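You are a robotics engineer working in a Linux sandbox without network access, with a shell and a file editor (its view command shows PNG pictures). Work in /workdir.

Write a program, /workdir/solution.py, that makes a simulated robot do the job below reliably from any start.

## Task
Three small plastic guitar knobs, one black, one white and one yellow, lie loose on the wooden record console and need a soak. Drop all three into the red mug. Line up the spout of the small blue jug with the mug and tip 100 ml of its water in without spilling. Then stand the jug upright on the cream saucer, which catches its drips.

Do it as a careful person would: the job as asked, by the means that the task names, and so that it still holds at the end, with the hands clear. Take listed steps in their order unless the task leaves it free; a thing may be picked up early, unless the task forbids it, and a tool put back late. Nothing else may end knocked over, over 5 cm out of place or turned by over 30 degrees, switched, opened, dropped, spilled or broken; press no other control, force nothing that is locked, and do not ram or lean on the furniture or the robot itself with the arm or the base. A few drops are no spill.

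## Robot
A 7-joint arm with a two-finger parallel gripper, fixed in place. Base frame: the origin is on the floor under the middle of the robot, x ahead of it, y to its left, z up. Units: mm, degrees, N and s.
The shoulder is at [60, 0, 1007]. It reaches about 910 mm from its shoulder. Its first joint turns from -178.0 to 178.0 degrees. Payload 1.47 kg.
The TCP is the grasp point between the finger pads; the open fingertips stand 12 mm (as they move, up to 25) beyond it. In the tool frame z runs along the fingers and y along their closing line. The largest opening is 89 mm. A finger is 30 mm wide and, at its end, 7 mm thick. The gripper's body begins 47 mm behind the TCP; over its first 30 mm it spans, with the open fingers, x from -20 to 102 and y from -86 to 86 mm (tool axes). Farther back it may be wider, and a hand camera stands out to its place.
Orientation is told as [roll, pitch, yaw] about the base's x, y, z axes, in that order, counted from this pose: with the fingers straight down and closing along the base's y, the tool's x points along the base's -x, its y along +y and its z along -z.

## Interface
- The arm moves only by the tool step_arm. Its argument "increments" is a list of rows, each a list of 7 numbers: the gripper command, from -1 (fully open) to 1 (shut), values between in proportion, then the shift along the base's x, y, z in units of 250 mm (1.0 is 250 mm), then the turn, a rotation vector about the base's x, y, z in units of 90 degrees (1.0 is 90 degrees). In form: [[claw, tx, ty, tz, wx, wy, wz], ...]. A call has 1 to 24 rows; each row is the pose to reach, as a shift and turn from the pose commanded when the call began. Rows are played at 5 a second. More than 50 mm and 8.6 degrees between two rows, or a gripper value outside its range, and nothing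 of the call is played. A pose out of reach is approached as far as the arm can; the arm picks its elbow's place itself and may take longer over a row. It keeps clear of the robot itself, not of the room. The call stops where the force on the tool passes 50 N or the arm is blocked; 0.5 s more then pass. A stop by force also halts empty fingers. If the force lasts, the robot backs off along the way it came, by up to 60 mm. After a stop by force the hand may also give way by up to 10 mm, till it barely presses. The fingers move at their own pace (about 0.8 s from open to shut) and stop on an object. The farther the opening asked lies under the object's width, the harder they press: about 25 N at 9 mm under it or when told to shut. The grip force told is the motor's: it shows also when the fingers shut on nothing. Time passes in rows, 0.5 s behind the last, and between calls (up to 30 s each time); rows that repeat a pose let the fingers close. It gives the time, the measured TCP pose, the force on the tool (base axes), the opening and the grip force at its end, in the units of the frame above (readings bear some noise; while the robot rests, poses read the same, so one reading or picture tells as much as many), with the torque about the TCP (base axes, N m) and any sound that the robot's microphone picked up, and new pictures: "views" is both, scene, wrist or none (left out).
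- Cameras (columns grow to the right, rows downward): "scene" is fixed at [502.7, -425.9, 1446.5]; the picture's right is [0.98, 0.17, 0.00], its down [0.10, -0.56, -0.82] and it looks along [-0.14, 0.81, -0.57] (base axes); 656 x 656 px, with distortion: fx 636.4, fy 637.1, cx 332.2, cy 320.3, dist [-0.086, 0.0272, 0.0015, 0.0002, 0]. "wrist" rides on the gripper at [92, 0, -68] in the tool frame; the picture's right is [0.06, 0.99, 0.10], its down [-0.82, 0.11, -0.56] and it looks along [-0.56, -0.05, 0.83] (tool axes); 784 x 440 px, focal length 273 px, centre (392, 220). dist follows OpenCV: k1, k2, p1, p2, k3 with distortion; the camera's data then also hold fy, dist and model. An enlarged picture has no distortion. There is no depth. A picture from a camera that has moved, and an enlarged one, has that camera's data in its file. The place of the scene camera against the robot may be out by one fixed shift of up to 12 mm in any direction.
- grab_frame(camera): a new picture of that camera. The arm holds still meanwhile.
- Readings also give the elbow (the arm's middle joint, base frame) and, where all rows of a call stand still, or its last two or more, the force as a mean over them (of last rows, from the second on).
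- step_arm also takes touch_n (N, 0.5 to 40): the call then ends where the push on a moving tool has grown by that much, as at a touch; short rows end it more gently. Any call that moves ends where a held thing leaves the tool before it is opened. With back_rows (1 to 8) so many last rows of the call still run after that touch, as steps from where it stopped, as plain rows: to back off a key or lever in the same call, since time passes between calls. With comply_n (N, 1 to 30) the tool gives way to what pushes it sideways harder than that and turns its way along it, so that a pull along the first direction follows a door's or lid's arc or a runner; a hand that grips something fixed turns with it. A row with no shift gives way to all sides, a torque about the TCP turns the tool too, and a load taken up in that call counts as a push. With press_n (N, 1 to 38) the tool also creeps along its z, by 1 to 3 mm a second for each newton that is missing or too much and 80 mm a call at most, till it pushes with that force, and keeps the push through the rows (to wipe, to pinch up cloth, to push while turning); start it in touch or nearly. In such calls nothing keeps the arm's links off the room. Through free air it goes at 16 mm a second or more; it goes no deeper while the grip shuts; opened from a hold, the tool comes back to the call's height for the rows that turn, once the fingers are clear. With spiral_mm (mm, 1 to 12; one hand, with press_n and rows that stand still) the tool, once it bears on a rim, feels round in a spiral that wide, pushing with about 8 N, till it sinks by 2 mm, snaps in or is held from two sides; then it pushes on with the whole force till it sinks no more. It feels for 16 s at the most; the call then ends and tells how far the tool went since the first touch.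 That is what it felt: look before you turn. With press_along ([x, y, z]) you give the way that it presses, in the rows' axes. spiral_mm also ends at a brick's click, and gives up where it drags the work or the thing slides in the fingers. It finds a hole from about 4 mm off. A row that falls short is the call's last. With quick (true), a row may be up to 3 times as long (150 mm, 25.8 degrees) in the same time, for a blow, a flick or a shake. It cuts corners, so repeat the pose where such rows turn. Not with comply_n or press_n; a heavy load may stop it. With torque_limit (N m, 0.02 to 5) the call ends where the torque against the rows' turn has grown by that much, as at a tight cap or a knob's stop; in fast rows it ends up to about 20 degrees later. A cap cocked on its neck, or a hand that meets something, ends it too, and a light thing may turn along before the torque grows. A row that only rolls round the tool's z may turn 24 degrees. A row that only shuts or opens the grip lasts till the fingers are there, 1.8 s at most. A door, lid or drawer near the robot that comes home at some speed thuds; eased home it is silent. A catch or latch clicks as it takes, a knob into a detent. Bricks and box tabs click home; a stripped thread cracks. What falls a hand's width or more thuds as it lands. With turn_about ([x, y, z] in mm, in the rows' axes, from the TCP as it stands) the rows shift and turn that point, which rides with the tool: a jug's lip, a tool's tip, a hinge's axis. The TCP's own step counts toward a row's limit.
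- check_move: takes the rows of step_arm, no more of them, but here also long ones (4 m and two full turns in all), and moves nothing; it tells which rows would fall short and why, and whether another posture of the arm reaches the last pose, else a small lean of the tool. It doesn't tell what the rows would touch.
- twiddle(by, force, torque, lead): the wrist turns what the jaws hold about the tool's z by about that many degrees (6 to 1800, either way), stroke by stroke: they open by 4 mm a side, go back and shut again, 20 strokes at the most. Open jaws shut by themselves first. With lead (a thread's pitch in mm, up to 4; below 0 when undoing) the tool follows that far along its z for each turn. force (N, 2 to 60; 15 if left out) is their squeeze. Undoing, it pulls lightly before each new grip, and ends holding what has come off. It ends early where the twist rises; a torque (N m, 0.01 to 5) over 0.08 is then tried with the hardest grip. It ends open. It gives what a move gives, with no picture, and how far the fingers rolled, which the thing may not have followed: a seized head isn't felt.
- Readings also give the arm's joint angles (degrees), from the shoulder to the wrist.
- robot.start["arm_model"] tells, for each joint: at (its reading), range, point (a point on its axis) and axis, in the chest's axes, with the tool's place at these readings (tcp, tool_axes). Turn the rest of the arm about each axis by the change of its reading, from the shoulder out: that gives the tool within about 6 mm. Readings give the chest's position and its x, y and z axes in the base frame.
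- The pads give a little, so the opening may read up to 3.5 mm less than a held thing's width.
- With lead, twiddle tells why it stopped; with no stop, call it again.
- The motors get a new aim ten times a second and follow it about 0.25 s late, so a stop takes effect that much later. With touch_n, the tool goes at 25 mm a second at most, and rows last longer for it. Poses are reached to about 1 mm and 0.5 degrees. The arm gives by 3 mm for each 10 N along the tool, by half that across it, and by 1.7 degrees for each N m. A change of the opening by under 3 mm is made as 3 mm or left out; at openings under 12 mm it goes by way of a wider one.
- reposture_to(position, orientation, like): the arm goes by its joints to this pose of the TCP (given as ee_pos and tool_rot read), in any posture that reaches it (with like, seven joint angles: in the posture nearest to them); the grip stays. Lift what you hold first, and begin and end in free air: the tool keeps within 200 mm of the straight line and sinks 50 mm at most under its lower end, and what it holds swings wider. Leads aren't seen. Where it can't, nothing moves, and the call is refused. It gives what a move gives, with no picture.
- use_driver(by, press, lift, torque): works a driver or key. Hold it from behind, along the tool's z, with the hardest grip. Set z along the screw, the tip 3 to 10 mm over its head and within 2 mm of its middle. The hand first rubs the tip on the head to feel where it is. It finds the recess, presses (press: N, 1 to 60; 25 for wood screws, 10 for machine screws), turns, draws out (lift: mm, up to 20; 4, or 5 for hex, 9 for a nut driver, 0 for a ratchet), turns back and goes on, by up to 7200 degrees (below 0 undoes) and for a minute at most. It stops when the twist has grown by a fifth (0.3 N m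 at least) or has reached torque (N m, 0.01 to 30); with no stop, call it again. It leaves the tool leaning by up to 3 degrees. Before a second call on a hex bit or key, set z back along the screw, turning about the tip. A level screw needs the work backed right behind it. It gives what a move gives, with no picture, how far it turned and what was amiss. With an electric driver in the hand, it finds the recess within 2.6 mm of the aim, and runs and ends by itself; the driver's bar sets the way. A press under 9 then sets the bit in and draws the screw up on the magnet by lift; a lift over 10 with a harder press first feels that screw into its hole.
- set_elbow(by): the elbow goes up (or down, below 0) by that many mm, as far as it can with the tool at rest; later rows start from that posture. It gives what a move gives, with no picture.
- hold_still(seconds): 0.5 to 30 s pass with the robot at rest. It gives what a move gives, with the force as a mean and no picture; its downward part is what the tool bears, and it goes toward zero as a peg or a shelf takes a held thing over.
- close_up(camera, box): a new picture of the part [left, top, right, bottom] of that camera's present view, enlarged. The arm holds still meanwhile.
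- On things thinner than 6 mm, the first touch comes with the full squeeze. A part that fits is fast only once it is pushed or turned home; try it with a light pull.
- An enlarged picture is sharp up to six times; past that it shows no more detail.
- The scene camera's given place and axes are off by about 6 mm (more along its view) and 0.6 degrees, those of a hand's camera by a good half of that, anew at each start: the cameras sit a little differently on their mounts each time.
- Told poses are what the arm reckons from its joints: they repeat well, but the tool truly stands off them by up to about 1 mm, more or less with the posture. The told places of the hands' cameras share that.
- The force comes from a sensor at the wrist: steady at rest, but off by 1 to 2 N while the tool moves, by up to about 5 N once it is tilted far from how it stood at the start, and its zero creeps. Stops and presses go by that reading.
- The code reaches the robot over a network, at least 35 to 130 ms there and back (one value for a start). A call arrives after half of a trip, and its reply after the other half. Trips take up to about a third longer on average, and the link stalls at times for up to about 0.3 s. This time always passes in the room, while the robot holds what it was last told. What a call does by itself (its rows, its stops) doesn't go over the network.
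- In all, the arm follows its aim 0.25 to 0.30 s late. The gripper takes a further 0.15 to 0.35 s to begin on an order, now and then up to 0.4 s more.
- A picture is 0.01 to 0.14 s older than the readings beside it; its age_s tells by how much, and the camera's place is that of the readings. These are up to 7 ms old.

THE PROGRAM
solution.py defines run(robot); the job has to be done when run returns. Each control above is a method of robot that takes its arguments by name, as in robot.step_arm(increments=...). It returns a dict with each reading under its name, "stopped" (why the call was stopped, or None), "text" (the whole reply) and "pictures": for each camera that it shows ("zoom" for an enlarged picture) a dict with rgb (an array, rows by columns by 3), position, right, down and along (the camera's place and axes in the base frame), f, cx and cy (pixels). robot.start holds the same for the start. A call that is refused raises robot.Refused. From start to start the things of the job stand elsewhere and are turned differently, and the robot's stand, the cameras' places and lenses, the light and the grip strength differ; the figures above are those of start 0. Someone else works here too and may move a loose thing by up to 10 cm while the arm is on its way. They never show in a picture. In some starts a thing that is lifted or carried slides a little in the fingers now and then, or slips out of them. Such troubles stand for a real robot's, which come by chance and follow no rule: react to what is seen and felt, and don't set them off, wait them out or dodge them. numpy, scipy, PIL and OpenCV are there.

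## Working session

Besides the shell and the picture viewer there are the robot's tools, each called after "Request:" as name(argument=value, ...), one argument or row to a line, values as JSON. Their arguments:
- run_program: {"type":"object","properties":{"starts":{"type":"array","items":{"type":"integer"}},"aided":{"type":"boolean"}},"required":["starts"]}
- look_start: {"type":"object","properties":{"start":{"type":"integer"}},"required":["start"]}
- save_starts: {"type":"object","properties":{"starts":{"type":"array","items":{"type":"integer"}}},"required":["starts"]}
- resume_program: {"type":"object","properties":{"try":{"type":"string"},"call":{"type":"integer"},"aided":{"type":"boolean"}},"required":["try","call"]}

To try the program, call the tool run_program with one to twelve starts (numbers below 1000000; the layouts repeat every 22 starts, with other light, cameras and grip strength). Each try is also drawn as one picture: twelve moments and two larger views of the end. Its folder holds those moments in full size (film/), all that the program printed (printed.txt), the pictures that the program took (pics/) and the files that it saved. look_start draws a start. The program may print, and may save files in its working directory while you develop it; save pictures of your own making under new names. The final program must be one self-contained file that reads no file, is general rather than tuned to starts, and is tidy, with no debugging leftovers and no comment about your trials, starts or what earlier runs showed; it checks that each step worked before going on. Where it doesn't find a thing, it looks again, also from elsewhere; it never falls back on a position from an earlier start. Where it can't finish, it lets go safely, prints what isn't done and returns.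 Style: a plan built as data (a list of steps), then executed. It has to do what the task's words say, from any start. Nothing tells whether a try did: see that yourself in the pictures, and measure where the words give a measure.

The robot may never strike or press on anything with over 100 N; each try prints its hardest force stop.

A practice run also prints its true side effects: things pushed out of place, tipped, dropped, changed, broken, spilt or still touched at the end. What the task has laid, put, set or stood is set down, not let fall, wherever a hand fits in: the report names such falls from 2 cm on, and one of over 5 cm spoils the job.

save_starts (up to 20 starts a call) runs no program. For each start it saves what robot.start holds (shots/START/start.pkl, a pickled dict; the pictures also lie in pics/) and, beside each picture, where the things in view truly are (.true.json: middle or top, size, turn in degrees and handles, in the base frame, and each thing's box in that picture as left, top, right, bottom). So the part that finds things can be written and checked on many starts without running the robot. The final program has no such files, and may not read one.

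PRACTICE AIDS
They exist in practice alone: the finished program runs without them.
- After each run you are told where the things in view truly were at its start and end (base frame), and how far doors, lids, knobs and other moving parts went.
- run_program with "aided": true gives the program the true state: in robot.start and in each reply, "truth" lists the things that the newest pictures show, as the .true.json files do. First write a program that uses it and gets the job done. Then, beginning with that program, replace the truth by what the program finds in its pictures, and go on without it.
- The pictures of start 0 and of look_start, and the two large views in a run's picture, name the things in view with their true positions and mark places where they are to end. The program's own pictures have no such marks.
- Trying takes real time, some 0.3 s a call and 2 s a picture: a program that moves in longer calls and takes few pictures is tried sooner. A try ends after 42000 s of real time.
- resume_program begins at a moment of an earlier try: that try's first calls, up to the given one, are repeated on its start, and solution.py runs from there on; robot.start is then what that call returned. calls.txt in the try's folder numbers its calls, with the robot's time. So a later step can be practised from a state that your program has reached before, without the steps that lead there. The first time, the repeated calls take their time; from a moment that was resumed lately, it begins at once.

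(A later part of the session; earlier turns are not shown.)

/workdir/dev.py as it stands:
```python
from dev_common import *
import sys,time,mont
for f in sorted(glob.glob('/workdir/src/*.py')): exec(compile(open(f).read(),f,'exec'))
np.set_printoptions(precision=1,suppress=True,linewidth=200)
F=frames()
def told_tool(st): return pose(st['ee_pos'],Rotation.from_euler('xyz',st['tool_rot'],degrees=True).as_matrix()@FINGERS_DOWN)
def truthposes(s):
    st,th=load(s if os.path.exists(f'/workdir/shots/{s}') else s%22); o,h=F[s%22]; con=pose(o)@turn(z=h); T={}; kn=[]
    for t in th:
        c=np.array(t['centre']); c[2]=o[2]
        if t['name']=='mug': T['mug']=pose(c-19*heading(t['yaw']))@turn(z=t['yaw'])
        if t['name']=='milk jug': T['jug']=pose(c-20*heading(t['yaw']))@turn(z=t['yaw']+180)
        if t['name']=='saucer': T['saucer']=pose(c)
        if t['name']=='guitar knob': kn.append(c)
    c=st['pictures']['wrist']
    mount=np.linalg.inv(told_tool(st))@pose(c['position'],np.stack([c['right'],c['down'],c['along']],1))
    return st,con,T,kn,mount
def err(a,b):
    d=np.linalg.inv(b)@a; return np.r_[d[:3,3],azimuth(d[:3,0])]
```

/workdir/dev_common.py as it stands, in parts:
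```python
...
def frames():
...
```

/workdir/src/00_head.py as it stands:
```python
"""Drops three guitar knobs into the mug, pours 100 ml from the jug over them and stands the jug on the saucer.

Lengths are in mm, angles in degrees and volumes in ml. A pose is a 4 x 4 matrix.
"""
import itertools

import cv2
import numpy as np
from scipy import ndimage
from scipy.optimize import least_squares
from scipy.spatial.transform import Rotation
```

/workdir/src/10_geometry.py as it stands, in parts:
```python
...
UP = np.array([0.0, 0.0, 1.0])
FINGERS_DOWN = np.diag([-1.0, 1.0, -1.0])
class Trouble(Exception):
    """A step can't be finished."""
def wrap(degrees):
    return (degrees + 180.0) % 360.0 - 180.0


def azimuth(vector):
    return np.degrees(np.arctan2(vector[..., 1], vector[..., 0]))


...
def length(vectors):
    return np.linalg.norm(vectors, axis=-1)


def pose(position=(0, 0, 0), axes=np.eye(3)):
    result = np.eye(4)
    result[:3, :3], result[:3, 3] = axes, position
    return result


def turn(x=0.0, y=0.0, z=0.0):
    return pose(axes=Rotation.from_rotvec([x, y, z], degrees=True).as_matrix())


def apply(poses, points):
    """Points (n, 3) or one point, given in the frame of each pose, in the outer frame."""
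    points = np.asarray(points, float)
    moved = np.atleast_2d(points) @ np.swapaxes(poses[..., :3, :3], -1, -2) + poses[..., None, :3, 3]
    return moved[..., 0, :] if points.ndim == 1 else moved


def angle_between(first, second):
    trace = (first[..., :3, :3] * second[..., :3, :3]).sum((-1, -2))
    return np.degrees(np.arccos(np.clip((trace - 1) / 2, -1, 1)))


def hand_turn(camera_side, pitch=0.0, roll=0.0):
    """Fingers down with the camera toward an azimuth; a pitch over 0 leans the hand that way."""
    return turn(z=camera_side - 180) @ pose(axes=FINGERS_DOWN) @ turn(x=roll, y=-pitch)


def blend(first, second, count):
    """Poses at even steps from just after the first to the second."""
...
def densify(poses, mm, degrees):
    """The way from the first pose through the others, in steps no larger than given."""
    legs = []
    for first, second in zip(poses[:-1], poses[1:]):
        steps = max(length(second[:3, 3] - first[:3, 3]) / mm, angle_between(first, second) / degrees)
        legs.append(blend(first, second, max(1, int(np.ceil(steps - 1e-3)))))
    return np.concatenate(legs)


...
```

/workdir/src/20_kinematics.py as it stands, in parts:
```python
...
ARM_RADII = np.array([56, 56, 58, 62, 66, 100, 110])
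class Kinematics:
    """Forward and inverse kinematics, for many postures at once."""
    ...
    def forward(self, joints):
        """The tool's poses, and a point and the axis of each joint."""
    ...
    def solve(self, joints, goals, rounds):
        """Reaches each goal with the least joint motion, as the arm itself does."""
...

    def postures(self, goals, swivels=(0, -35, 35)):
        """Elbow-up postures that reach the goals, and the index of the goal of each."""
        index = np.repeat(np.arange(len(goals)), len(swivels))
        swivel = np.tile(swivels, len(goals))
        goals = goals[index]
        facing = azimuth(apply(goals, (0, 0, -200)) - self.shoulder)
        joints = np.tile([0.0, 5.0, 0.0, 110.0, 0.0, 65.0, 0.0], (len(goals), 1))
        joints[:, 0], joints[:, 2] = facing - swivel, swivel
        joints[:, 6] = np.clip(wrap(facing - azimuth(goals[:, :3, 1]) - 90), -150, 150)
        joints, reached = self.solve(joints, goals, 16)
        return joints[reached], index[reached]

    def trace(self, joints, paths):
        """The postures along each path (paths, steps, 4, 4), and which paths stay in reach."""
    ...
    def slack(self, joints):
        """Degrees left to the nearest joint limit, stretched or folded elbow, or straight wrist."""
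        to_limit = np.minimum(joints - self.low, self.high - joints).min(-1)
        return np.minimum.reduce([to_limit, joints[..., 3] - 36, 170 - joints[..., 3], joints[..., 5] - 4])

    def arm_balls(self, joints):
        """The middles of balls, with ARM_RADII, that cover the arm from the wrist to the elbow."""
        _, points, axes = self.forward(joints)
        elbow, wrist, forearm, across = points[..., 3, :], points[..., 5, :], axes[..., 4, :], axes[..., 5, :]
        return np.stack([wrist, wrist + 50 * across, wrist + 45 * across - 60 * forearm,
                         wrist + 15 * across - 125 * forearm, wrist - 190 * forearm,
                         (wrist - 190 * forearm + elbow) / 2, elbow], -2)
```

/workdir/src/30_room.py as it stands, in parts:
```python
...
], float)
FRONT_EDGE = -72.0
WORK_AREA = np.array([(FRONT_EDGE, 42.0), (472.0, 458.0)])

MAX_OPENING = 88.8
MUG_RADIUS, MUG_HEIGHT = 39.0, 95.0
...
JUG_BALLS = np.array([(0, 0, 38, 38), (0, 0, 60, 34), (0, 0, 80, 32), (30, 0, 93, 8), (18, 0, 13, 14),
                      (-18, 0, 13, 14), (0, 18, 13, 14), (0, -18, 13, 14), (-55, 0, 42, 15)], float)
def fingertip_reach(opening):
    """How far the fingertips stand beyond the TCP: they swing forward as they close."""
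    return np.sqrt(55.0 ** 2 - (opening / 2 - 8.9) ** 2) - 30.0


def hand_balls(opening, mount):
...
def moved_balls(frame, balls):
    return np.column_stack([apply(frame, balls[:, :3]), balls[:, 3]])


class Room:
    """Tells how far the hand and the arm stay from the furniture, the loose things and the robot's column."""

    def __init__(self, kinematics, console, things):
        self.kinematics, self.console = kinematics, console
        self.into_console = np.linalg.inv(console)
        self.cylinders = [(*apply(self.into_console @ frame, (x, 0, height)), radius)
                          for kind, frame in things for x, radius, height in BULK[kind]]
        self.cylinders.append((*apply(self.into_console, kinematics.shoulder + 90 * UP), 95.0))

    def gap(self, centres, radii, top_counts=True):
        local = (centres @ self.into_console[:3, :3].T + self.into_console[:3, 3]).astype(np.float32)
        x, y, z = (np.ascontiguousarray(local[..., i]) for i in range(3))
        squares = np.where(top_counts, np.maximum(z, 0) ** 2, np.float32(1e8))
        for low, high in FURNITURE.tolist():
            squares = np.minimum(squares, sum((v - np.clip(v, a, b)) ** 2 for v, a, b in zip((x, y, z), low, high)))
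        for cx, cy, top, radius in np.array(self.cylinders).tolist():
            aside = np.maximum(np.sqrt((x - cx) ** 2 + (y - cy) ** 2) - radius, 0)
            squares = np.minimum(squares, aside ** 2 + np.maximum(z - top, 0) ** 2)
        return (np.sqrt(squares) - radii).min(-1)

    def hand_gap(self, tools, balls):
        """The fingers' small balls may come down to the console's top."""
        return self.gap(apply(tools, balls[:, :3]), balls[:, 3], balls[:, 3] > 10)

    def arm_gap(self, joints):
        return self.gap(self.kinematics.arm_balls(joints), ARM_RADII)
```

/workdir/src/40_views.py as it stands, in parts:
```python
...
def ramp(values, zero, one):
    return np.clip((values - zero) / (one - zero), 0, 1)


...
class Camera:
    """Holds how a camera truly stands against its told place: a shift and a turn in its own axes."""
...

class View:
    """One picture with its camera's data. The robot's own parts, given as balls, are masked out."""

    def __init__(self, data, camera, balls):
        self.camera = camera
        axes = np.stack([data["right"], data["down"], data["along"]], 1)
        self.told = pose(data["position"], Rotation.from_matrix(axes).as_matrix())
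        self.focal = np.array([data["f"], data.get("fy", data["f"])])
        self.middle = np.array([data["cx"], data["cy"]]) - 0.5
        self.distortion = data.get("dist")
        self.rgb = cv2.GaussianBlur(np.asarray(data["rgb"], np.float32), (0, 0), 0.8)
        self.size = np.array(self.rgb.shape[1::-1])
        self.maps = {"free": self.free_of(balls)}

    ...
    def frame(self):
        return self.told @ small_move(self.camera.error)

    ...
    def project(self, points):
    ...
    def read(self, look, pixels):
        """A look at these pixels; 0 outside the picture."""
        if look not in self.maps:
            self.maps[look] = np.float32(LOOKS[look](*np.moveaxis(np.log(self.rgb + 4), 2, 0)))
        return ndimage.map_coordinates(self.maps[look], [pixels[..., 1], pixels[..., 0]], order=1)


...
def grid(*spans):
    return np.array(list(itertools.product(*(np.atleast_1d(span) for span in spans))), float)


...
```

```bash
cd /workdir && cat > src/60_arm.py <<'EOF'


# ---------------------------------------------------------------- moving the arm

NO_BALLS = np.empty((0, 4))


class Arm:
    """Moves the robot, keeps its last readings and takes its pictures."""

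    def __init__(self, robot):
        self.robot, self.kinematics = robot, Kinematics(robot.start)
        self.cameras = {"scene": Camera("scene", 8.0, 0.6), "wrist": Camera("wrist", 3.0, 0.4)}
        self.note(robot.start)
        self.opening, self.load = self.width, NO_BALLS
        pictures = robot.start["pictures"]
        self.mount = np.linalg.inv(self.tool) @ camera_frame(pictures["wrist"])
        self.first_views = {name: self.view(name, pictures[name]) for name in self.cameras}

    def note(self, reply):
        axes = Rotation.from_euler("xyz", reply["tool_rot"], degrees=True).as_matrix() @ FINGERS_DOWN
        self.tool = self.aim = pose(reply["ee_pos"], axes)
        self.joints, self.width = np.array(reply["joint angles"]), reply["width"]
        return reply

    def balls(self):
        """The hand and what it holds, in the tool frame."""
        return np.vstack([hand_balls(self.width, self.mount), self.load])

    def view(self, name, data):
        balls = hand_balls(self.width, self.mount)
        balls = moved_balls(self.tool, balls[:-1] if name == "wrist" else balls) + (0, 0, 0, 3)
        links = np.column_stack([self.kinematics.arm_balls(self.joints), ARM_RADII])
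        return View(data, self.cameras[name], np.vstack([balls, links]))

    def picture(self, name):
        return self.view(name, self.robot.grab_frame(camera=name)["pictures"][name])

    def close_up(self, whole, points):
        """An enlarged picture of the part of a whole, present view that holds the points."""
        pixels = np.clip(whole.project(points), 0, whole.size - 1)
        box = np.concatenate([pixels.min(0), pixels.max(0) + 1]).astype(int).tolist()
        return self.view(whole.camera.name, self.robot.close_up(camera=whole.camera.name, box=box)["pictures"]["zoom"])

    def play(self, rows, **options):
        """Goes through the poses, five a second. Tells why it ended early, or None."""
        for part in np.array_split(rows, -(-len(rows) // 24)):
            claw = np.full(len(part), np.clip(1 - 2 * self.opening / MAX_OPENING, -1, 1))
            shifts = (part[:, :3, 3] - self.aim[:3, 3]) / 250
            twists = Rotation.from_matrix(part[:, :3, :3] @ self.aim[:3, :3].T).as_rotvec(degrees=True) / 90
            increments = np.column_stack([claw, shifts, twists]).tolist()
            stopped = self.note(self.robot.step_arm(increments=increments, **options))["stopped"]
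            if stopped:
                return stopped
            if distance(self.tool, part[-1]) > 6 or angle_between(self.tool, part[-1]) > 3:
                raise Trouble("the arm fell short of its aim")
            self.aim = blend(part[-1], self.tool, 2)[0]
        return None

    def move(self, *poses, mm=14.0, degrees=5.0):
        """Goes in straight lines through the poses, by so much in each row at most."""
        stopped = self.play(densify([self.aim, *poses], mm, degrees))
        if stopped:
            raise Trouble(f"the arm stopped: {stopped}")

    def feel(self, goal, newtons=3.0, mm=4.0):
        """Goes slowly toward a pose, and tells whether a touch ended the move."""
        return self.play(densify([self.aim, goal], mm, 2.0), touch_n=newtons) is not None

    def grip(self, opening):
        self.opening = opening
        self.play(np.array([self.aim, self.aim]))

    def force(self, seconds=1.0):
        return np.array(self.robot.hold_still(seconds=seconds)["mean force"])

    def swing(self, joints):
        """Goes by the joints to a posture."""
        tool = self.kinematics.forward(joints)[0]
        angles = Rotation.from_matrix(tool[:3, :3] @ FINGERS_DOWN).as_euler("xyz", degrees=True)
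        reply = self.robot.reposture_to(position=tool[:3, 3].tolist(), orientation=angles.tolist(), like=joints.tolist())
        if self.note(reply)["stopped"]:
            raise Trouble(f"the arm stopped: {reply['stopped']}")
EOF
python3 - <<'EOF'
import re
p='/workdir/src/10_geometry.py'; s=open(p).read()
s=s.replace('''def angle_between(first''','''def distance(first, second):
    return length(first[..., :3, 3] - second[..., :3, 3])


def raised(poses, mm):
    return pose(mm * UP) @ poses


def angle_between(first''')
s=s.replace("max(length(second[:3, 3] - first[:3, 3]) / mm,","max(distance(first, second) / mm,")
open(p,'w').write(s)
p='/workdir/src/40_views.py'; s=open(p).read()
s=s.replace('''class View:''','''def camera_frame(data):
    axes = np.stack([data["right"], data["down"], data["along"]], 1)
    return pose(data["position"], Rotation.from_matrix(axes).as_matrix())


class View:''')
s=s.replace('''        self.camera = camera
        axes = np.stack([data["right"], data["down"], data["along"]], 1)
        self.told = pose(data["position"], Rotation.from_matrix(axes).as_matrix())
''','''        self.camera, self.told = camera, camera_frame(data)
''')
open(p,'w').write(s)
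EOF
cat > /tmp/t.py <<'EOF'
from dev import *
for s in range(22):
  for t in (s,s+22):
    if t>39 or (t>21 and s>4): continue
    st,con,T,kn,mount=truthposes(t); I=np.linalg.inv(con)
    print(t,'sh',apply(I,(60,0,0))[:2].round(),*(f'{k} {err(v,con)[[0,1,3]].round()}' for k,v in sorted(T.items())),*(apply(I,k)[:2].round() for k in kn), 'tool',apply(I,st['ee_pos']).round(),np.round(st['joint angles']))
print(st['arm_model']['range'])
EOF
PYTHONPATH=. python3 /tmp/t.py
```

```text
Traceback (most recent call last):
  File "/tmp/t.py", line 1, in <module>
    from dev import *
  File "/workdir/dev.py", line 1, in <module>
    from dev_common import *
  File "/workdir/dev_common.py", line 13, in <module>
    import cv2
ModuleNotFoundError: No module named 'cv2'
```

```bash
cd /workdir && echo $PYTHONPATH; cp /tmp/t.py t.py; python3 t.py
```

```text
0 sh [-376.  239.] jug [ 71. 259. -89.] mug [182. 169.  27.] saucer [393. 151. -41.] [-37. 156.] [176.  88.] [186. 311.] tool [-126.  155.  418.] [  61.  -40.  -20.  113.  -13.  105. -138.]
22 sh [-376.  239.] jug [ 71. 259. -89.] mug [182. 169.  27.] saucer [393. 151. -41.] [-37. 156.] [176.  88.] [186. 311.] tool [  2. 153. 376.] [  68.  -20.  -31.  105.  -10.   91. -142.]
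1 sh [-373.  224.] jug [ 78. 147.  10.] mug [154. 375. -11.] saucer [346. 215. -48.] [  6. 230.] [-51.  78.] [138. 206.] tool [-75. 424. 389.] [ 80. -21.   1. 108.   0.  93. -99.]
23 sh [-373.  224.] jug [ 78. 147.  10.] mug [155. 374. -11.] saucer [346. 215. -48.] [  6. 230.] [-51.  78.] [138. 206.] tool [ 89.  89. 407.] [  17.    4.   15.   79.   -1.   96. -147.]
2 sh [-374.  356.] jug [ 61. 157.  71.] mug [225. 344. -82.] saucer [364. 299.  49.] [142. 183.] [-28. 391.] [  9. 286.] tool [-59. 217. 384.] [-71. -24.  -1. 111.  -0.  93. 108.]
24 sh [-374.  356.] jug [ 61. 157.  71.] mug [225. 344. -82.] saucer [364. 299.  49.] [142. 183.] [-28. 391.] [  9. 286.] tool [-47. 418. 379.] [-36. -26.  -2. 114.  -1.  92. 143.]
3 sh [-394.  229.] jug [-13. 310.  77.] mug [ 345.  328. -168.] saucer [304. 134. -38.] [ 92. 244.] [150. 201.] [ 57. 373.] tool [-100.    6.  333.] [-79. -47.  52. 116.  35.  96. 146.]
25 sh [-394.  229.] jug [-13. 310.  77.] mug [ 345.  328. -168.] saucer [304. 134. -38.] [ 92. 244.] [150. 201.] [ 57. 373.] tool [-32.  50. 422.] [ 107.  -41.  -58.   92.  -36.  109. -136.]
4 sh [-361.  226.] jug [ 18. 132.  28.] mug [167. 273.  65.] saucer [331. 187. -38.] [ -2. 263.] [163. 133.] [ 16. 346.] tool [ 23. 430. 428.] [  66.   -3.    1.   82.    0.  101. -114.]
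26 sh [-361.  226.] jug [ 18. 132.  28.] mug [167. 273.  65.] saucer [331. 187. -38.] [ -2. 264.] [164. 134.] [ 16. 346.] tool [ 87. 398. 401.] [  56.    4.    3.   79.   -0.   97. -120.]
5 sh [-427.  346.] jug [  2. 156. 106.] mug [120. 360. 127.] saucer [369. 204.  43.] [-18. 401.] [-13. 350.] [252. 328.] tool [-108.  158.  434.] [-72. -15.  -1.  93.  -0. 102. 107.]
6 sh [-328.  273.] jug [  4. 205. 168.] mug [109. 329.  52.] saucer [316. 195. -38.] [131.  96.] [240. 306.] [121. 212.] tool [ 87. 339. 430.] [  46.   -6.    1.   84.    0.  101. -133.]
7 sh [-395.  199.] jug [ 39. 158.  49.] mug [ 173.  372. -167.] saucer [235. 160. -48.] [-47. 313.] [-30. 275.] [-31. 398.] tool [-90. 553. 379.] [ 97.  -0.   1.  89.   0.  91. -82.]
8 sh [-397.  357.] jug [ 96. 117.  24.] mug [ 91. 342.  30.] saucer [327. 237.  49.] [167.  99.] [-24. 422.] [-10. 153.] tool [-178.  502.  415.] [-95. -56.  32. 111.  30. 117. 120.]
9 sh [-364.  216.] jug [  0. 124.  58.] mug [ 121.  378. -102.] saucer [154. 141. -47.] [-50. 241.] [233. 306.] [  6. 371.] tool [-119.  116.  411.] [  62.  -40.  -20.  114.  -13.  104. -137.]
10 sh [-445.  171.] jug [ 82. 175.  80.] mug [191. 324. 131.] saucer [342. 270.  86.] [ 78. 425.] [188. 175.] [ 48. 291.] tool [-156.  469.  392.] [-35. -10.  -4.  96.  -1.  94. 141.]
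11 sh [-342.  204.] jug [  21.  111. -159.] mug [358. 319.  48.] saucer [326. 163. -47.] [ -2. 405.] [137.  86.] [-40. 306.] tool [-104.  -26.  365.] [  69.  -42.  -40.  114.  -26.  100. -148.]
12 sh [-343.  262.] jug [ -19.  202. -170.] mug [ 250.  397. -120.] saucer [381. 208. -50.] [113. 354.] [165. 156.] [-55. 320.] tool [-58. 495. 424.] [ 88. -17.   0.  98.   0.  99. -91.]
13 sh [-332.    6.] jug [  3. 192. -44.] mug [255. 348.  95.] saucer [240. 194.  -2.] [ 46. 383.] [ -6. 400.] [-39. 334.] tool [-21. -28. 331.] [-84. -59.  43. 123.  38. 104. 132.]
14 sh [-400.  236.] jug [ 20. 172. 108.] mug [282. 369. -83.] saucer [320. 153. -49.] [ 48. 261.] [196. 403.] [ -2. 357.] tool [-20. 129. 404.] [  52.  -13.  -15.   97.   -3.   96. -144.]
15 sh [-402.  267.] jug [136. 106. -89.] mug [145. 319.  60.] saucer [338. 250. -39.] [-54. 183.] [-51. 353.] [ 40. 264.] tool [-174.   74.  368.] [-82. -57.  39. 115.  34. 111. 135.]
16 sh [-324.   14.] jug [167. 118.  11.] mug [278. 345. 171.] saucer [334. 182.  -1.] [168. 290.] [140. 406.] [-25. 253.] tool [-178.  429.  392.] [  70.   -5.    1.   93.    0.   93. -109.]
17 sh [-359.  191.] jug [101. 242. 120.] mug [ 161.  341. -164.] saucer [364. 140. -41.] [146. 114.] [248. 284.] [-29. 356.] tool [-22. 214. 429.] [  45.  -22.    0.  103.    0.   99. -135.]
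18 sh [-371.  271.] jug [ 56. 133.   7.] mug [225. 346.  12.] saucer [298. 227.  -1.] [-48. 369.] [ 37. 354.] [  9. 398.] tool [ -7.  46. 394.] [-42.  -8.  10.  96.   1.  92. 148.]
19 sh [-335.  341.] jug [ 35. 185.  96.] mug [150. 313.  37.] saucer [364. 177.  47.] [-61. 287.] [-35. 423.] [146. 226.] tool [-12. 316. 415.] [-52. -26.   0. 107.   0.  98. 128.]
20 sh [-360.  323.] jug [122. 155. 118.] mug [334. 299. 162.] saucer [373.  49. -39.] [-45. 237.] [ 45. 296.] [ 97. 408.] tool [-54. 189. 340.] [  74.  -40.  -39.  120.  -24.   93. -139.]
21 sh [-373.  173.] jug [-31. 126. -96.] mug [ 176.  362. -175.] saucer [386. 215. -44.] [-45. 241.] [-36. 331.] [130. 277.] tool [ 11. 488. 377.] [ 82.   6.   0.  82.   0.  92. -97.]
[[-175.0, 175.0], [-116.0, 118.0], [-175.0, 175.0], [-3.0, 181.0], [-175.0, 175.0], [-95.0, 178.0], [-175.0, 175.0]]
```

```bash
cd /workdir && python3 - <<'EOF'
p='/workdir/src/00_head.py'; s=open(p).read()
s=s.replace("from scipy.spatial.transform","from scipy.sparse.csgraph import dijkstra\nfrom scipy.spatial.transform").replace("import itertools\n","import itertools\nfrom collections import namedtuple\n")
open(p,'w').write(s)
p='/workdir/src/30_room.py'; s=open(p).read()
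s=s.replace('''        self.cylinders.append((*apply(self.into_console, kinematics.shoulder + 90 * UP), 95.0))
''','''        self.cylinders += [(*apply(self.into_console, top), radius) for *top, radius in ROBOT_POSTS]
''')
s=s.replace('''FRONT_EDGE = -72.0
WORK_AREA = np.array([(FRONT_EDGE, 42.0), (472.0, 458.0)])
''','''FREE_TOP = np.array([(-72.0, 42.0), (472.0, 458.0)])
ROBOT_POSTS = [(60, 0, 1100, 95), (-110, 170, 2000, 30)]  # column and mast: top (base frame) and radius
''')
s=s.replace('''    def arm_gap(self, joints):
        return self.gap(self.kinematics.arm_balls(joints), ARM_RADII)
''','''    def arm_gap(self, joints):
        return self.gap(self.kinematics.arm_balls(joints), ARM_RADII)

    def loss_risk(self, points):
        """How likely a small thing that fell from these points would end in the jug or off the free top."""
        local = apply(self.into_console, points)[..., :2]
        risk = ramp(np.minimum(local - FREE_TOP[0], FREE_TOP[1] - local).min(-1), 60, 0)
        return risk + sum(ramp(length((points - jug[:3, 3])[..., :2]), 75, 45) for jug in self.jugs)
''')
s=s.replace('''        self.into_console = np.linalg.inv(console)
''','''        self.into_console = np.linalg.inv(console)
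        self.jugs = [frame for kind, frame in things if kind == "jug"]
''')
s=s.replace("the loose things and the robot's column","the loose things and the robot's posts")
open(p,'w').write(s)
p='/workdir/src/20_kinematics.py'; s=open(p).read()
s=s.replace("swivels=(0, -35, 35)","swivels=(0, -35, 35, -70, 70)")
open(p,'w').write(s)
EOF
cat > src/70_planning.py <<'EOF'


# ---------------------------------------------------------------- planning moves

Option = namedtuple("Option", "cost index path postures")


def strain(values, least, ample):
    """The cost of running short of room along a path: none from `ample` up, endless under `least`."""
    each = np.where(values < least, np.inf, ramp(values, ample, least) ** 2)
    return each.max(-1) + each.mean(-1)


def rank_paths(room, paths, balls, joints=None, extra=0.0):
    """The options, best first, among paths (paths, steps, 4, 4) that are clear and in reach.

    Without a posture to begin in, each path is tried from several.
    """
    kinematics, paths = room.kinematics, np.asarray(paths)
    cost = extra + strain(room.hand_gap(paths, balls), 4, 20)
    index = np.argsort(cost)[:min(150, np.isfinite(cost).sum())]
    if len(index) and joints is None:
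        joints, reached = kinematics.postures(paths[index, 0])
        index = index[reached]
    if not len(index):
        return []
    postures, fine = kinematics.trace(joints, paths[index])
    cost = (cost[index] + strain(room.arm_gap(postures), 6, 50) + strain(kinematics.slack(postures), 2, 20)
            + np.abs(np.diff(postures, axis=1)).max(-1).sum(-1) / 600 + np.abs(postures[:, 0, 2]) / 400)
    return [Option(cost[i], index[i], paths[index[i]], postures[i])
            for i in np.argsort(cost) if fine[i] and np.isfinite(cost[i])]


def swing_costs(room, starts, ends, balls, laden):
    """The cost of going straight by the joints between postures, well over any loose thing."""
    share = np.linspace(0, 1, 25)[:, None]
    joints = starts[:, None] + share * (ends - starts)[:, None]
    tools = room.kinematics.forward(joints)[0]
    places = tools[..., :3, 3]
    over_things = (apply(tools, balls[:, :3])[..., 2] - balls[:, 3]).min(-1) - room.console[2, 3] - 90
    gap = np.minimum.reduce([room.hand_gap(tools, balls), room.arm_gap(joints), over_things])
    at_ends = np.minimum(gap[:, :1] + 0.15 * length(places - places[:, :1]),
                         gap[:, -1:] + 0.15 * length(places - places[:, -1:]))
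    cost = strain(gap + np.maximum(28 - at_ends, 0), 18, 40) * 0.3
    cost += strain(places[..., 2] - places[:, [0, -1], 2].min(1, keepdims=True), -35, -10)
    cost += strain(-length(places - places[:, :1] - share * (places[:, -1:] - places[:, :1])), -170, -120)
    if laden:
        cost += (room.loss_risk(places)[:, 1:] * length(np.diff(places, axis=1))).sum(1) / 40
    return cost + 0.3 + np.abs(ends - starts).max(1) / 300


def route(room, start, goal, balls, laden):
    """Postures that lead to the goal in clear, straight moves of the joints; empty if there are none."""
    if swing_costs(room, start[None], goal[None], balls, laden)[0] < 1.3:
        return [goal]
    kinematics, middle = room.kinematics, (start + goal) / 2
    shifts = grid([0, -80], 0, [40, 110]) @ room.console[:3, :3].T
    hubs = apply(room.console, grid([-60, 60, 180], [130, 250, 370], [180, 280]))
    seeds = np.repeat([start, goal, middle], [len(shifts), len(shifts), len(hubs)], axis=0)
    vias = kinematics.forward(seeds)[0]
    vias[:, :3, 3] = np.vstack([vias[:-len(hubs), :3, 3] + np.tile(shifts, (2, 1)), hubs])
    nodes, reached = kinematics.solve(seeds, vias, 12)
    nodes = np.vstack([start, goal, nodes[reached & (kinematics.slack(nodes) > 2)]])
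    first, second = np.triu_indices(len(nodes), 1)
    costs = np.full((len(nodes),) * 2, np.inf)
    costs[first, second] = swing_costs(room, nodes[first], nodes[second], balls, laden)
    toward_goal = dijkstra(costs, directed=False, indices=1, return_predecessors=True)[1]
    way, node = [], toward_goal[0]
    while node >= 0:
        way.append(nodes[node])
        node = toward_goal[node]
    return way


def looking_poses(eye, target, mount):
    """Tool poses that aim the hand's camera from the eye at the target, rolled all the way round."""
    sight = target - eye
    aimed = pose(eye) @ turn(z=azimuth(sight)) @ turn(y=np.degrees(np.arccos(sight[2] / length(sight))))
    return np.array([aimed @ turn(z=roll) @ np.linalg.inv(mount) for roll in range(0, 360, 15)])


# ---------------------------------------------------------------- planning for the knobs

KNOB_OPENING = 42.0
KNOB_HOVER = 125.0
HAND_TURNS = grid(np.arange(0, 360, 15), [0, -12, 12, -23, 23, -33, 33], [0, -7, 7])
HAND_TURN_COSTS = (HAND_TURNS[:, 1] / 33) ** 2 + np.abs(HAND_TURNS[:, 2]) / 20


def knob_grasps(room, knob, mount):
    """Ways down from over a knob to where the fingers would pinch its cap."""
    tip = fingertip_reach(16.0)
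    grasps = np.array([pose(knob[:3, 3] + (5.5 + 0.07 * abs(pitch) + 0.2 * abs(roll)) * UP)
                       @ hand_turn(side, pitch, roll) @ pose((-np.clip(0.3 * pitch, -8, 8), 0, -tip))
                       for side, pitch, roll in HAND_TURNS])
    paths = np.stack([raised(grasps, height) for height in (KNOB_HOVER, 90, 60, 30, 10, -4)], 1)
    return rank_paths(room, paths, hand_balls(KNOB_OPENING, mount), extra=HAND_TURN_COSTS)


def knob_drops(room, mug, mount):
    """Ways down from over the mug to where the fingertips are just inside it."""
    upright = np.abs(HAND_TURNS[:, 1]) < 30
    drops = np.array([pose(mug[:3, 3] + (MUG_HEIGHT - 20 + 0.4 * abs(pitch)) * UP) @ hand_turn(side, pitch, roll)
                      @ pose((-0.15 * pitch, 0, -fingertip_reach(16.0))) for side, pitch, roll in HAND_TURNS[upright]])
    paths = np.stack([raised(drops, height) for height in (58, 30, 0)], 1)
    return rank_paths(room, paths, hand_balls(32.0, mount), extra=2 * HAND_TURN_COSTS[upright])


# ---------------------------------------------------------------- planning for the jug

LIP = np.array([38.0, 0.0, 99.0])
HANDLE_OPENING = 38.0
JUG_LIFT = 112.0
SAUCER_WELL = 6.0
HANDLE_LEANS = (35, 25, 45, 15, 8, 0, 55, -5, -10, 65)


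def handle_grip(lean):
    """The tool's pose in the jug's frame, with the hand leaning back from the jug and the camera over it."""
    leans = [0, 20, 45, 75]
    place = np.interp(lean, leans, [-61, -64, -67, -71]), 0, np.interp(lean, leans, [76, 78, 79, 69])
    return pose(place) @ hand_turn(0, -lean)


def clear_of_handle(tool):
    """The way from a hold on the handle back out and up."""
    backed = tool @ pose((0, 0, -42))
    return np.array([tool, tool @ pose((0, 0, -20)), backed, raised(backed, 25), raised(backed, 50)])


def pouring_frame(mug, direction, headroom, tilt):
    """The jug's frame at a tilt, with its lip over the mug and as low as its belly allows."""
    height = max(headroom, np.interp(tilt, [0, 20, 35, 50, 65, 80], [112, 82, 54, 37, 27, 20]))
    return pose(mug[:3, 3]) @ turn(z=direction) @ pose((-12, 0, MUG_HEIGHT + height)) @ turn(y=tilt) @ pose(-LIP)


def sweeps(first, last, count=22):
    """Ways to carry the jug between two tool poses that never tilt it sideways."""
    share = np.arange(1, count + 1) / count
    short = wrap(azimuth(last[:3, 1]) - azimuth(first[:3, 1]))
    for swing in [short] + [short - 360 * np.sign(short)] * int(abs(short) > 80):
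        way = blend(first, pose(last[:3, 3], (turn(z=-swing) @ last)[:3, :3]), count)
        way[:, :3, :3] = Rotation.from_rotvec(np.outer(swing * share, UP), degrees=True).as_matrix() @ way[:, :3, :3]
        for arch in (0, 60):
            arched = way.copy()
            arched[:, 2, 3] += arch * np.sin(np.pi * share)
            yield arched


def ways_to_pour(room, mug, grip, balls, tool, joints, tilts):
    """Options that carry the jug to the mug and tip it through the tilts, each with its (direction, headroom)."""
    paths, styles = [], []
    for style in grid(np.arange(0, 360, 10), [0, 38]):
        tipping = np.array([pouring_frame(mug, *style, tilt) for tilt in np.linspace(*tilts, 8)]) @ grip
        if room.hand_gap(tipping, balls).min() > 4:
            for way in sweeps(tool, raised(tipping[0], 36)):
                paths.append(np.concatenate([way, [raised(tipping[0], 18)], tipping]))
                styles.append(style)
    if not paths:
        return []
    options = rank_paths(room, paths, balls, joints, extra=np.array(styles)[:, 1] / 50)
    return [(option, styles[option.index]) for option in options]


def ways_to_stand(room, saucer, grip, balls, tool, joints):
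    """Options that carry the jug over the saucer, lower it and leave it; the last six poses do the last two."""
    paths = []
    for direction in range(0, 360, 10):
        stand = pose(saucer[:3, 3] + SAUCER_WELL * UP) @ turn(z=direction) @ grip
        for height in (45, JUG_LIFT):
            ending = np.concatenate([blend(raised(stand, height), raised(stand, 40), 3), [raised(stand, 20)],
                                     clear_of_handle(stand)])
            paths += [np.concatenate([way, ending]) for way in sweeps(tool, raised(stand, height))]
    return rank_paths(room, paths, balls, joints)


def jug_grasps(scene, mount, tilts):
    """For each lean of the hand, the best way to the handle from which the pour and the saucer are in reach."""
    jug, mug, saucer = (scene.frames[name] for name in ("jug", "mug", "saucer"))
    room, landing = scene.room("jug"), scene.room("jug", "saucer")
    for lean in HANDLE_LEANS:
        grip = handle_grip(lean)
        balls = np.vstack([hand_balls(13.0, mount), moved_balls(np.linalg.inv(grip), JUG_BALLS)])
        path = np.concatenate([clear_of_handle(jug @ grip)[::-1], blend(jug @ grip, raised(jug @ grip, JUG_LIFT), 4)])
        for grasp in rank_paths(room, [path], hand_balls(HANDLE_OPENING, mount))[:3]:
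            for pour, _ in ways_to_pour(room, mug, grip, balls, path[-1], grasp.postures[-1], tilts)[:7:3]:
                for stand in ways_to_stand(landing, saucer, grip, balls, pour.path[-10], pour.postures[-10])[:1]:
                    yield grasp._replace(cost=grasp.cost + pour.cost + stand.cost, index=lean), grasp.cost, pour.cost, stand.cost, _
EOF
cat > dev_plan.py <<'EOF'
from dev import *
class Sc:
    def __init__(s,k,con,T): s.k,s.console,s.frames=k,con,T
    def room(s,*wo): return Room(s.k,s.console,[(n.split()[-1],f) for n,f in s.frames.items() if n not in wo])
if __name__=='__main__':
  for s in map(int,sys.argv[2:]) if sys.argv[2:] else range(22):
    st,con,T,kn,mount=truthposes(s); k=Kinematics(st); t=time.time()
    if sys.argv[1]=='k':
        for i,c in enumerate(kn): T[f'{i} knob']=pose(c)
        sc=Sc(k,con,T); out=[]; q=np.array(st['joint angles'])
        for i in range(3):
            n=f'{i} knob'; o=knob_grasps(sc.room(n),T[n],mount)
            if not o: out.append('NONE'); continue
            o=o[0]; w=route(sc.room(),q,o.postures[0],hand_balls(42,mount),False)
            del T[n]; d=knob_drops(sc.room('mug'),T['mug'],mount); d=min(d,key=lambda d:d.cost+np.abs(d.postures[0]-o.postures[0]).max()/300)
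            w2=route(sc.room(),o.postures[0],d.postures[0],hand_balls(16,mount),True); q=d.postures[0]
            out.append(f'| {o.cost:.1f} {HAND_TURNS[o.index][1:]} r{len(w)} drop {d.cost:.1f} {HAND_TURNS[np.abs(HAND_TURNS[:,1])<30][d.index][1:]} r{len(w2)}')
        print(s,*out,round(time.time()-t,1))
    else:
        best={}
        for g,a,b,c,sty in jug_grasps(Sc(k,con,T),mount,(35,80)):
            if g.cost<best.get(g.index,(99,))[0]: best[g.index]=(g.cost,a,b,c,sty[1])
        print(s,*(f'| {L}:{v[0]:.1f}({v[1]:.1f},{v[2]:.1f},{v[3]:.1f}){"H" if v[4] else ""}' for L,v in sorted(best.items())),round(time.time()-t,1),flush=True)
EOF
python3 dev_plan.py k; (python3 dev_plan.py j 0 1 2 3 4 5 6 7 8 9 10 > /tmp/a.txt &  python3 dev_plan.py j 11 12 13 14 15 16 17 18 19 20 21 > /tmp/b.txt; wait; cat /tmp/a.txt /tmp/b.txt)
```

```text
0 | 0.1 [0. 0.] r1 drop 0.0 [0. 0.] r1 | 0.7 [-12.   0.] r1 drop 0.0 [0. 0.] r1 | 0.0 [0. 0.] r1 drop 0.0 [0. 0.] r1 0.5
1 | 0.0 [0. 0.] r1 drop 0.0 [0. 0.] r1 | 0.1 [0. 0.] r1 drop 0.0 [0. 0.] r2 | 0.2 [12.  0.] r1 drop 0.0 [0. 0.] r1 0.6
2 | 0.3 [12.  0.] r1 drop 0.0 [0. 0.] r1 | 0.2 [12.  0.] r1 drop 0.0 [0. 0.] r1 | 0.0 [0. 0.] r1 drop 0.0 [0. 0.] r1 0.5
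3 | 0.0 [0. 0.] r2 drop 0.4 [-12.   0.] r1 | 0.0 [0. 0.] r1 drop 0.7 [12.  0.] r1 | 0.3 [12.  0.] r1 drop 0.4 [-12.   0.] r1 0.5
4 | 0.0 [0. 0.] r1 drop 0.0 [0. 0.] r1 | 0.0 [0. 0.] r1 drop 0.0 [0. 0.] r1 | 0.0 [0. 0.] r1 drop 0.0 [0. 0.] r1 0.5
5 | 0.3 [12.  0.] r1 drop 0.0 [0. 0.] r1 | 0.0 [0. 0.] r1 drop 0.0 [0. 0.] r1 | 0.0 [0. 0.] r1 drop 0.0 [0. 0.] r1 0.5
6 | 0.0 [0. 0.] r1 drop 0.0 [0. 0.] r1 | 0.0 [0. 0.] r1 drop 0.0 [0. 0.] r1 | 0.2 [-12.   0.] r1 drop 0.0 [0. 0.] r1 0.5
7 | 0.0 [0. 0.] r1 drop 0.0 [0. 0.] r1 | 0.0 [0. 0.] r1 drop 0.0 [0. 0.] r1 | 0.2 [12.  0.] r1 drop 0.0 [0. 0.] r1 0.5
8 | 1.0 [12. -7.] r2 drop 0.0 [0. 0.] r1 | 1.0 [23.  0.] r1 drop 0.0 [0. 0.] r1 | 0.1 [0. 0.] r1 drop 0.0 [0. 0.] r1 0.5
9 | 0.2 [12.  0.] r1 drop 0.0 [0. 0.] r1 | 0.0 [0. 0.] r1 drop 0.0 [0. 0.] r1 | 0.0 [0. 0.] r1 drop 0.0 [0. 0.] r1 0.5
10 | 1.5 [23.  0.] r1 drop 0.0 [0. 0.] r1 | 0.0 [0. 0.] r1 drop 0.0 [0. 0.] r1 | 0.0 [0. 0.] r1 drop 0.0 [0. 0.] r1 0.4
11 | 0.5 [23.  0.] r1 drop 0.3 [-12.   0.] r1 | 0.0 [0. 0.] r1 drop 0.3 [12.  0.] r1 | 0.2 [12.  0.] r2 drop 0.3 [-12.   0.] r2 0.5
12 | 0.0 [0. 0.] r1 drop 0.3 [12.  0.] r1 | 0.0 [0. 0.] r1 drop 0.3 [12.  0.] r1 | 0.2 [12.  0.] r1 drop 0.3 [12.  0.] r1 0.5
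13 | 0.0 [0. 0.] r3 drop 0.0 [0. 0.] r1 | 0.3 [12.  0.] r1 drop 0.0 [0. 0.] r1 | 0.0 [0. 0.] r1 drop 0.0 [0. 0.] r1 0.5
14 | 0.2 [12.  0.] r1 drop 0.3 [-12.   0.] r1 | 0.9 [23.  0.] r1 drop 0.3 [12.  0.] r1 | 0.0 [0. 0.] r1 drop 0.3 [-12.   0.] r1 0.4
15 | 0.1 [0. 0.] r3 drop 0.0 [0. 0.] r1 | 0.0 [0. 0.] r1 drop 0.0 [0. 0.] r1 | 0.0 [0. 0.] r1 drop 0.0 [0. 0.] r1 0.6
16 | 0.0 [0. 0.] r1 drop 0.3 [-12.   0.] r1 | 0.6 [12.  7.] r1 drop 0.3 [-12.   0.] r1 | 0.0 [0. 0.] r1 drop 0.3 [-12.   0.] r1 0.5
17 | 0.0 [0. 0.] r1 drop 0.0 [0. 0.] r1 | 0.0 [0. 0.] r1 drop 0.0 [0. 0.] r1 | 0.0 [0. 0.] r1 drop 0.0 [0. 0.] r1 0.5
18 | 0.2 [12.  0.] r1 drop 0.0 [0. 0.] r1 | 0.0 [0. 0.] r1 drop 0.0 [0. 0.] r1 | 0.2 [12.  0.] r1 drop 0.0 [0. 0.] r1 0.5
19 | 0.4 [12.  0.] r1 drop 0.0 [0. 0.] r1 | 1.5 [33.  0.] r1 drop 0.0 [0. 0.] r1 | 0.2 [12.  0.] r1 drop 0.0 [0. 0.] r1 0.5
20 | 0.2 [12.  0.] r1 drop 0.3 [-12.   0.] r1 | 0.0 [0. 0.] r1 drop 0.3 [12.  0.] r1 | 0.5 [23.  0.] r1 drop 0.3 [-12.   0.] r1 0.5
21 | 0.2 [12.  0.] r1 drop 0.0 [0. 0.] r1 | 0.0 [0. 0.] r1 drop 0.0 [0. 0.] r1 | 0.1 [0. 0.] r1 drop 0.0 [0. 0.] r1 0.5
0 | 8:3.4(0.1,0.7,2.5) | 25:2.1(0.1,0.9,1.2) | 35:2.2(0.3,0.7,1.2) 5.6
1 | -5:3.9(0.1,1.5,2.4)H | 0:2.4(0.1,0.7,1.6) | 8:1.9(0.1,0.7,1.2) | 15:2.0(0.1,0.7,1.2) | 35:3.7(1.2,1.4,1.1) | 45:3.8(1.7,1.0,1.0) 4.4
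2 | 35:2.4(0.1,1.2,1.1) | 45:3.1(0.4,1.6,1.0) 4.4
3 1.6
4 | -10:4.0(0.1,1.5,2.4)H | -5:3.3(0.1,1.4,1.8)H | 0:2.3(0.1,0.8,1.3) | 8:2.0(0.2,0.7,1.0) | 15:2.2(0.5,0.7,1.0) | 25:2.7(0.9,0.7,1.0) | 35:3.3(1.4,0.8,1.0) | 45:3.7(1.7,1.0,1.0) | 55:4.0(1.8,1.1,1.0) | 65:3.8(1.6,1.2,1.1) 7.8
5 | 15:1.8(0.0,0.7,1.1) | 25:1.8(0.0,0.7,1.0) | 35:1.7(0.1,0.7,1.0) | 45:2.2(0.5,0.7,1.0) 7.1
6 | -10:3.3(0.2,1.6,1.4)H | -5:3.5(0.2,1.6,1.7)H | 0:2.8(0.5,0.9,1.4) | 35:4.2(1.6,1.5,1.1) | 45:3.7(1.3,1.3,1.1) | 55:3.2(0.3,1.8,1.1) | 65:3.5(1.5,1.0,1.1) 3.5
7 | -10:2.6(0.1,1.5,1.0)H | -5:2.3(0.1,1.2,1.0) | 0:1.8(0.1,0.7,1.0) | 8:1.8(0.1,0.7,1.0) | 15:1.8(0.1,0.7,1.0) | 25:2.0(0.1,0.7,1.2) | 35:2.2(0.1,1.1,1.1) | 45:1.8(0.1,0.7,1.0) | 55:1.8(0.1,0.7,1.1) | 65:2.2(0.4,0.7,1.1) 9.6
8 | 0:2.1(0.1,0.7,1.3) | 8:1.8(0.1,0.7,1.0) | 15:1.8(0.1,0.7,1.0) | 25:1.8(0.1,0.7,1.0) | 35:1.8(0.1,0.7,1.0) | 45:1.8(0.1,0.7,1.0) | 55:1.9(0.2,0.7,1.0) 9.3
9 | 0:2.8(1.1,0.7,1.1) | 8:2.6(0.9,0.7,1.1) | 15:2.5(0.8,0.7,1.1) | 25:2.5(0.8,0.7,1.1) | 35:2.6(0.8,0.7,1.1) | 45:2.5(0.7,0.7,1.1) | 55:2.9(1.0,0.7,1.1) 7.3
10 | 45:3.1(0.4,1.7,1.0) 5.9
11 1.4
12 1.4
13 | -10:3.4(0.1,2.3,1.1)H | -5:3.1(0.1,1.9,1.2)H | 0:2.4(0.1,1.3,1.1) 2.7
14 2.0
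15 | 0:4.6(0.1,1.0,3.4) | 8:2.1(0.1,0.9,1.0) | 15:1.8(0.1,0.7,1.1) | 25:1.7(0.0,0.7,1.0) | 35:1.8(0.1,0.7,1.0) 6.2
16 | -10:3.5(0.1,1.9,1.5)H | -5:4.0(0.1,2.2,1.8)H | 0:4.0(0.1,1.7,2.2) 1.9
17 | -5:4.2(0.1,1.4,2.7)H | 0:2.5(0.1,0.7,1.8) | 8:2.0(0.1,0.7,1.2) | 15:1.9(0.1,0.7,1.1) | 25:1.8(0.0,0.7,1.0) | 35:1.7(0.0,0.7,1.0) | 45:1.9(0.1,0.7,1.0) | 55:1.8(0.1,0.7,1.0) | 65:2.0(0.2,0.7,1.1) 8.4
18 | -10:3.0(0.1,1.7,1.3)H | -5:2.9(0.1,1.5,1.3)H | 0:2.3(0.1,1.0,1.2) | 35:3.4(1.1,1.0,1.3) | 45:5.1(2.0,1.8,1.3) 4.3
19 | -5:3.9(0.1,1.4,2.4)H | 0:2.8(0.1,0.9,1.8) | 8:1.9(0.1,0.7,1.2) | 15:1.8(0.1,0.7,1.1) | 25:1.8(0.1,0.7,1.0) | 35:1.8(0.0,0.7,1.0) | 45:2.0(0.3,0.7,1.0) 7.7
20 1.4
21 | 8:2.6(0.1,0.9,1.6) | 25:2.3(0.1,1.1,1.1) | 35:2.3(0.1,1.1,1.1) | 45:2.3(0.1,1.0,1.1) | 55:1.9(0.0,0.9,1.0) 6.0
```

```bash
cd /workdir && cat > t.py <<'EOF'
from dev_plan import *
tilts=(38,76)
for s in map(int,sys.argv[1:]):
  st,con,T,kn,mount=truthposes(s); k=Kinematics(st); sc=Sc(k,con,T)
  jug,mug,saucer=T['jug'],T['mug'],T['saucer']; room,landing=sc.room('jug'),sc.room('jug','saucer')
  for flip in (0,1):
    out=[]
    for L in ((-10,-5,0,8,15,25,35,45,60) if not flip else (-30,-20,-10,0,8,15,25,35,45)):
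        grip=pose((np.interp(L,[-30,0,20,45,75],[-62,-61,-64,-67,-71]),0,np.interp(L,[-30,0,20,45,75],[84,76,78,79,69])))@(hand_turn(180,L) if flip else hand_turn(0,-L))
        balls = np.vstack([hand_balls(13.0, mount), moved_balls(np.linalg.inv(grip), JUG_BALLS)])
        path = np.concatenate([clear_of_handle(jug @ grip)[::-1], blend(jug @ grip, raised(jug @ grip, JUG_LIFT), 4)])
        G=rank_paths(room, [path], hand_balls(HANDLE_OPENING, mount))
        P=rank_paths(room,[np.array([pouring_frame(mug,*sty,t) for t in np.linspace(*tilts,8)])@grip for sty in grid(np.arange(0,360,10),[0,38])],balls)
        S=rank_paths(landing,[[raised(saucer@turn(z=d)@grip,h) for h in (50,6)] for d in range(0,360,10)],balls)
        n2=0;best=99
        for g in G:
            W=ways_to_pour(room,mug,grip,balls,path[-1],g.postures[-1],tilts); n2+=len(W)>0
            for p,_ in W[:7:3]:
                for o in ways_to_stand(landing,saucer,grip,balls,p.path[-10],p.postures[-10])[:1]: best=min(best,g.cost+p.cost+o.cost)
        out.append(f'{L}:{len(G)}/{len(set(p.index//2 for p in P))}/{len(set(p.index for p in S))}>{n2}'+(f'={best:.1f}' if best<99 else ''))
    print(s,'F' if flip else ' ',*(f'{o:18s}' for o in out),flush=True)
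EOF
(python3 t.py 3 11 12 2 10 > /tmp/a.txt &  python3 t.py 14 20 16 13 6 0 > /tmp/b.txt; wait; cat /tmp/a.txt /tmp/b.txt)
```

```text
3   -10:4/7/21>3       -5:4/5/19>1        0:4/0/19>0         8:4/0/17>0         15:4/0/17>0        25:4/0/17>0        35:4/0/16>0        45:4/0/15>0        60:5/0/8>0        
3 F -30:3/5/19>0       -20:4/5/20>3=3.3   -10:4/7/21>4       0:4/0/19>0         8:4/0/17>0         15:4/0/17>0        25:4/0/16>0        35:4/0/10>0        45:4/0/8>0        
11   -10:4/3/36>1       -5:4/4/32>1        0:5/4/25>0         8:5/1/22>0         15:4/0/20>0        25:4/0/19>0        35:4/0/17>0        45:3/0/15>0        60:3/0/10>0       
11 F -30:3/1/24>2=2.7   -20:4/2/32>3=3.1   -10:4/3/29>3=3.3   0:5/3/25>3=3.6     8:5/0/22>0         15:5/0/20>0        25:5/0/17>0        35:5/0/13>0        45:5/0/10>0       
12   -10:2/5/0>0        -5:2/6/12>0        0:3/6/14>0         8:3/5/15>0         15:3/4/16>0        25:3/4/16>0        35:3/0/16>0        45:3/0/14>0        60:3/0/9>0        
12 F -30:1/1/3>0        -20:4/1/0>0        -10:4/4/0>2        0:4/6/14>2=2.9     8:3/10/15>2=3.7    15:5/10/16>0       25:5/10/14>0       35:5/0/12>0        45:5/0/8>0        
2   -10:5/11/0>4       -5:5/11/6>5        0:5/11/11>5        8:5/11/14>5=4.0    15:5/12/14>0       25:5/12/14>5       35:5/3/12>5=2.3    45:5/0/7>0         60:0/0/4>0        
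2 F -30:5/5/3>3=3.3    -20:5/6/0>3        -10:5/11/0>5       0:5/11/11>5=3.7    8:5/11/12>5=2.5    15:5/12/11>0       25:5/12/10>5       35:0/3/9>0         45:0/0/8>0        
10   -10:5/16/0>5       -5:5/17/0>5        0:5/17/0>5         8:5/18/5>5         15:5/18/9>5        25:5/11/11>5       35:5/4/12>4        45:5/4/7>5=2.3     60:0/12/5>0       
10 F -30:5/11/0>4       -20:5/12/0>5       -10:5/16/0>5       0:5/17/0>5         8:5/17/5>5         15:5/18/9>5        25:5/11/7>5        35:0/4/8>0         45:0/4/7>0        
14   -10:4/5/0>2        -5:3/8/12>3        0:5/8/14>3         8:5/8/15>0         15:5/0/15>0        25:5/0/16>0        35:5/0/16>0        45:5/0/14>0        60:0/0/8>0        
14 F -30:4/4/15>2=2.1   -20:4/2/5>2=3.1    -10:4/5/0>2        0:5/8/14>4=3.6     8:5/8/15>0         15:5/0/15>0        25:5/0/14>0        35:0/0/10>0        45:0/0/8>0        
20   -10:5/13/0>3       -5:5/15/0>4        0:5/16/0>0         8:5/17/7>0         15:5/5/10>0        25:5/0/12>0        35:0/0/13>0        45:0/0/12>0        60:0/0/8>0        
20 F -30:5/10/0>5       -20:5/10/0>5       -10:5/13/0>5       0:5/11/0>5         8:5/9/7>0          15:5/5/10>0        25:5/0/12>0        35:0/0/8>0         45:0/0/6>0        
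16   -10:5/7/36>5=3.5   -5:5/9/28>5=3.3    0:3/11/24>2=3.6    8:5/11/20>0        15:4/11/20>0       25:0/1/18>0        35:0/0/18>0        45:0/0/14>0        60:1/0/11>0       
16 F -30:2/7/23>0       -20:1/5/27>0       -10:1/7/29>1=4.7   0:0/11/24>0        8:0/11/20>0        15:1/11/20>0       25:0/1/16>0        35:0/0/13>0        45:0/0/9>0        
13   -10:4/9/36>3=3.4   -5:4/9/36>3=3.1    0:4/10/36>3=2.1    8:4/11/36>0        15:4/11/27>0       25:4/2/25>0        35:4/0/20>0        45:3/0/17>0        60:3/0/13>0       
13 F -30:4/5/36>2=3.1   -20:4/6/36>2=2.7   -10:4/9/36>4=2.0   0:4/10/36>3=1.9    8:4/11/36>0        15:4/11/27>0       25:4/2/22>0        35:4/0/14>0        45:3/0/10>0       
6   -10:2/26/36>2=3.2  -5:1/26/36>1=3.0   0:1/26/31>1=2.6    8:0/26/25>0        15:0/26/22>0       25:1/26/21>0       35:2/27/18>2=4.1   45:2/23/16>1=3.6   60:2/22/8>2=2.5   
6 F -30:0/11/29>0      -20:3/13/36>3=2.5  -10:4/26/31>4=2.3  0:4/26/29>4=1.9    8:3/24/25>3=1.8    15:5/24/22>4=1.7   25:5/24/21>5=1.7   35:5/27/14>5=1.7   45:5/22/9>5=2.1   
0   -10:5/18/0>5       -5:5/19/0>5        0:5/19/0>5         8:5/19/8>5=3.5     15:5/20/12>5       25:4/22/12>4=2.1   35:4/18/14>4=2.1   45:0/22/12>0       60:0/21/8>0       
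0 F -30:5/18/0>5       -20:5/18/0>5       -10:5/18/0>5       0:5/19/0>5         8:5/19/8>5=3.6     15:0/20/12>0       25:0/22/9>0        35:0/18/8>0        45:0/20/6>0       
```

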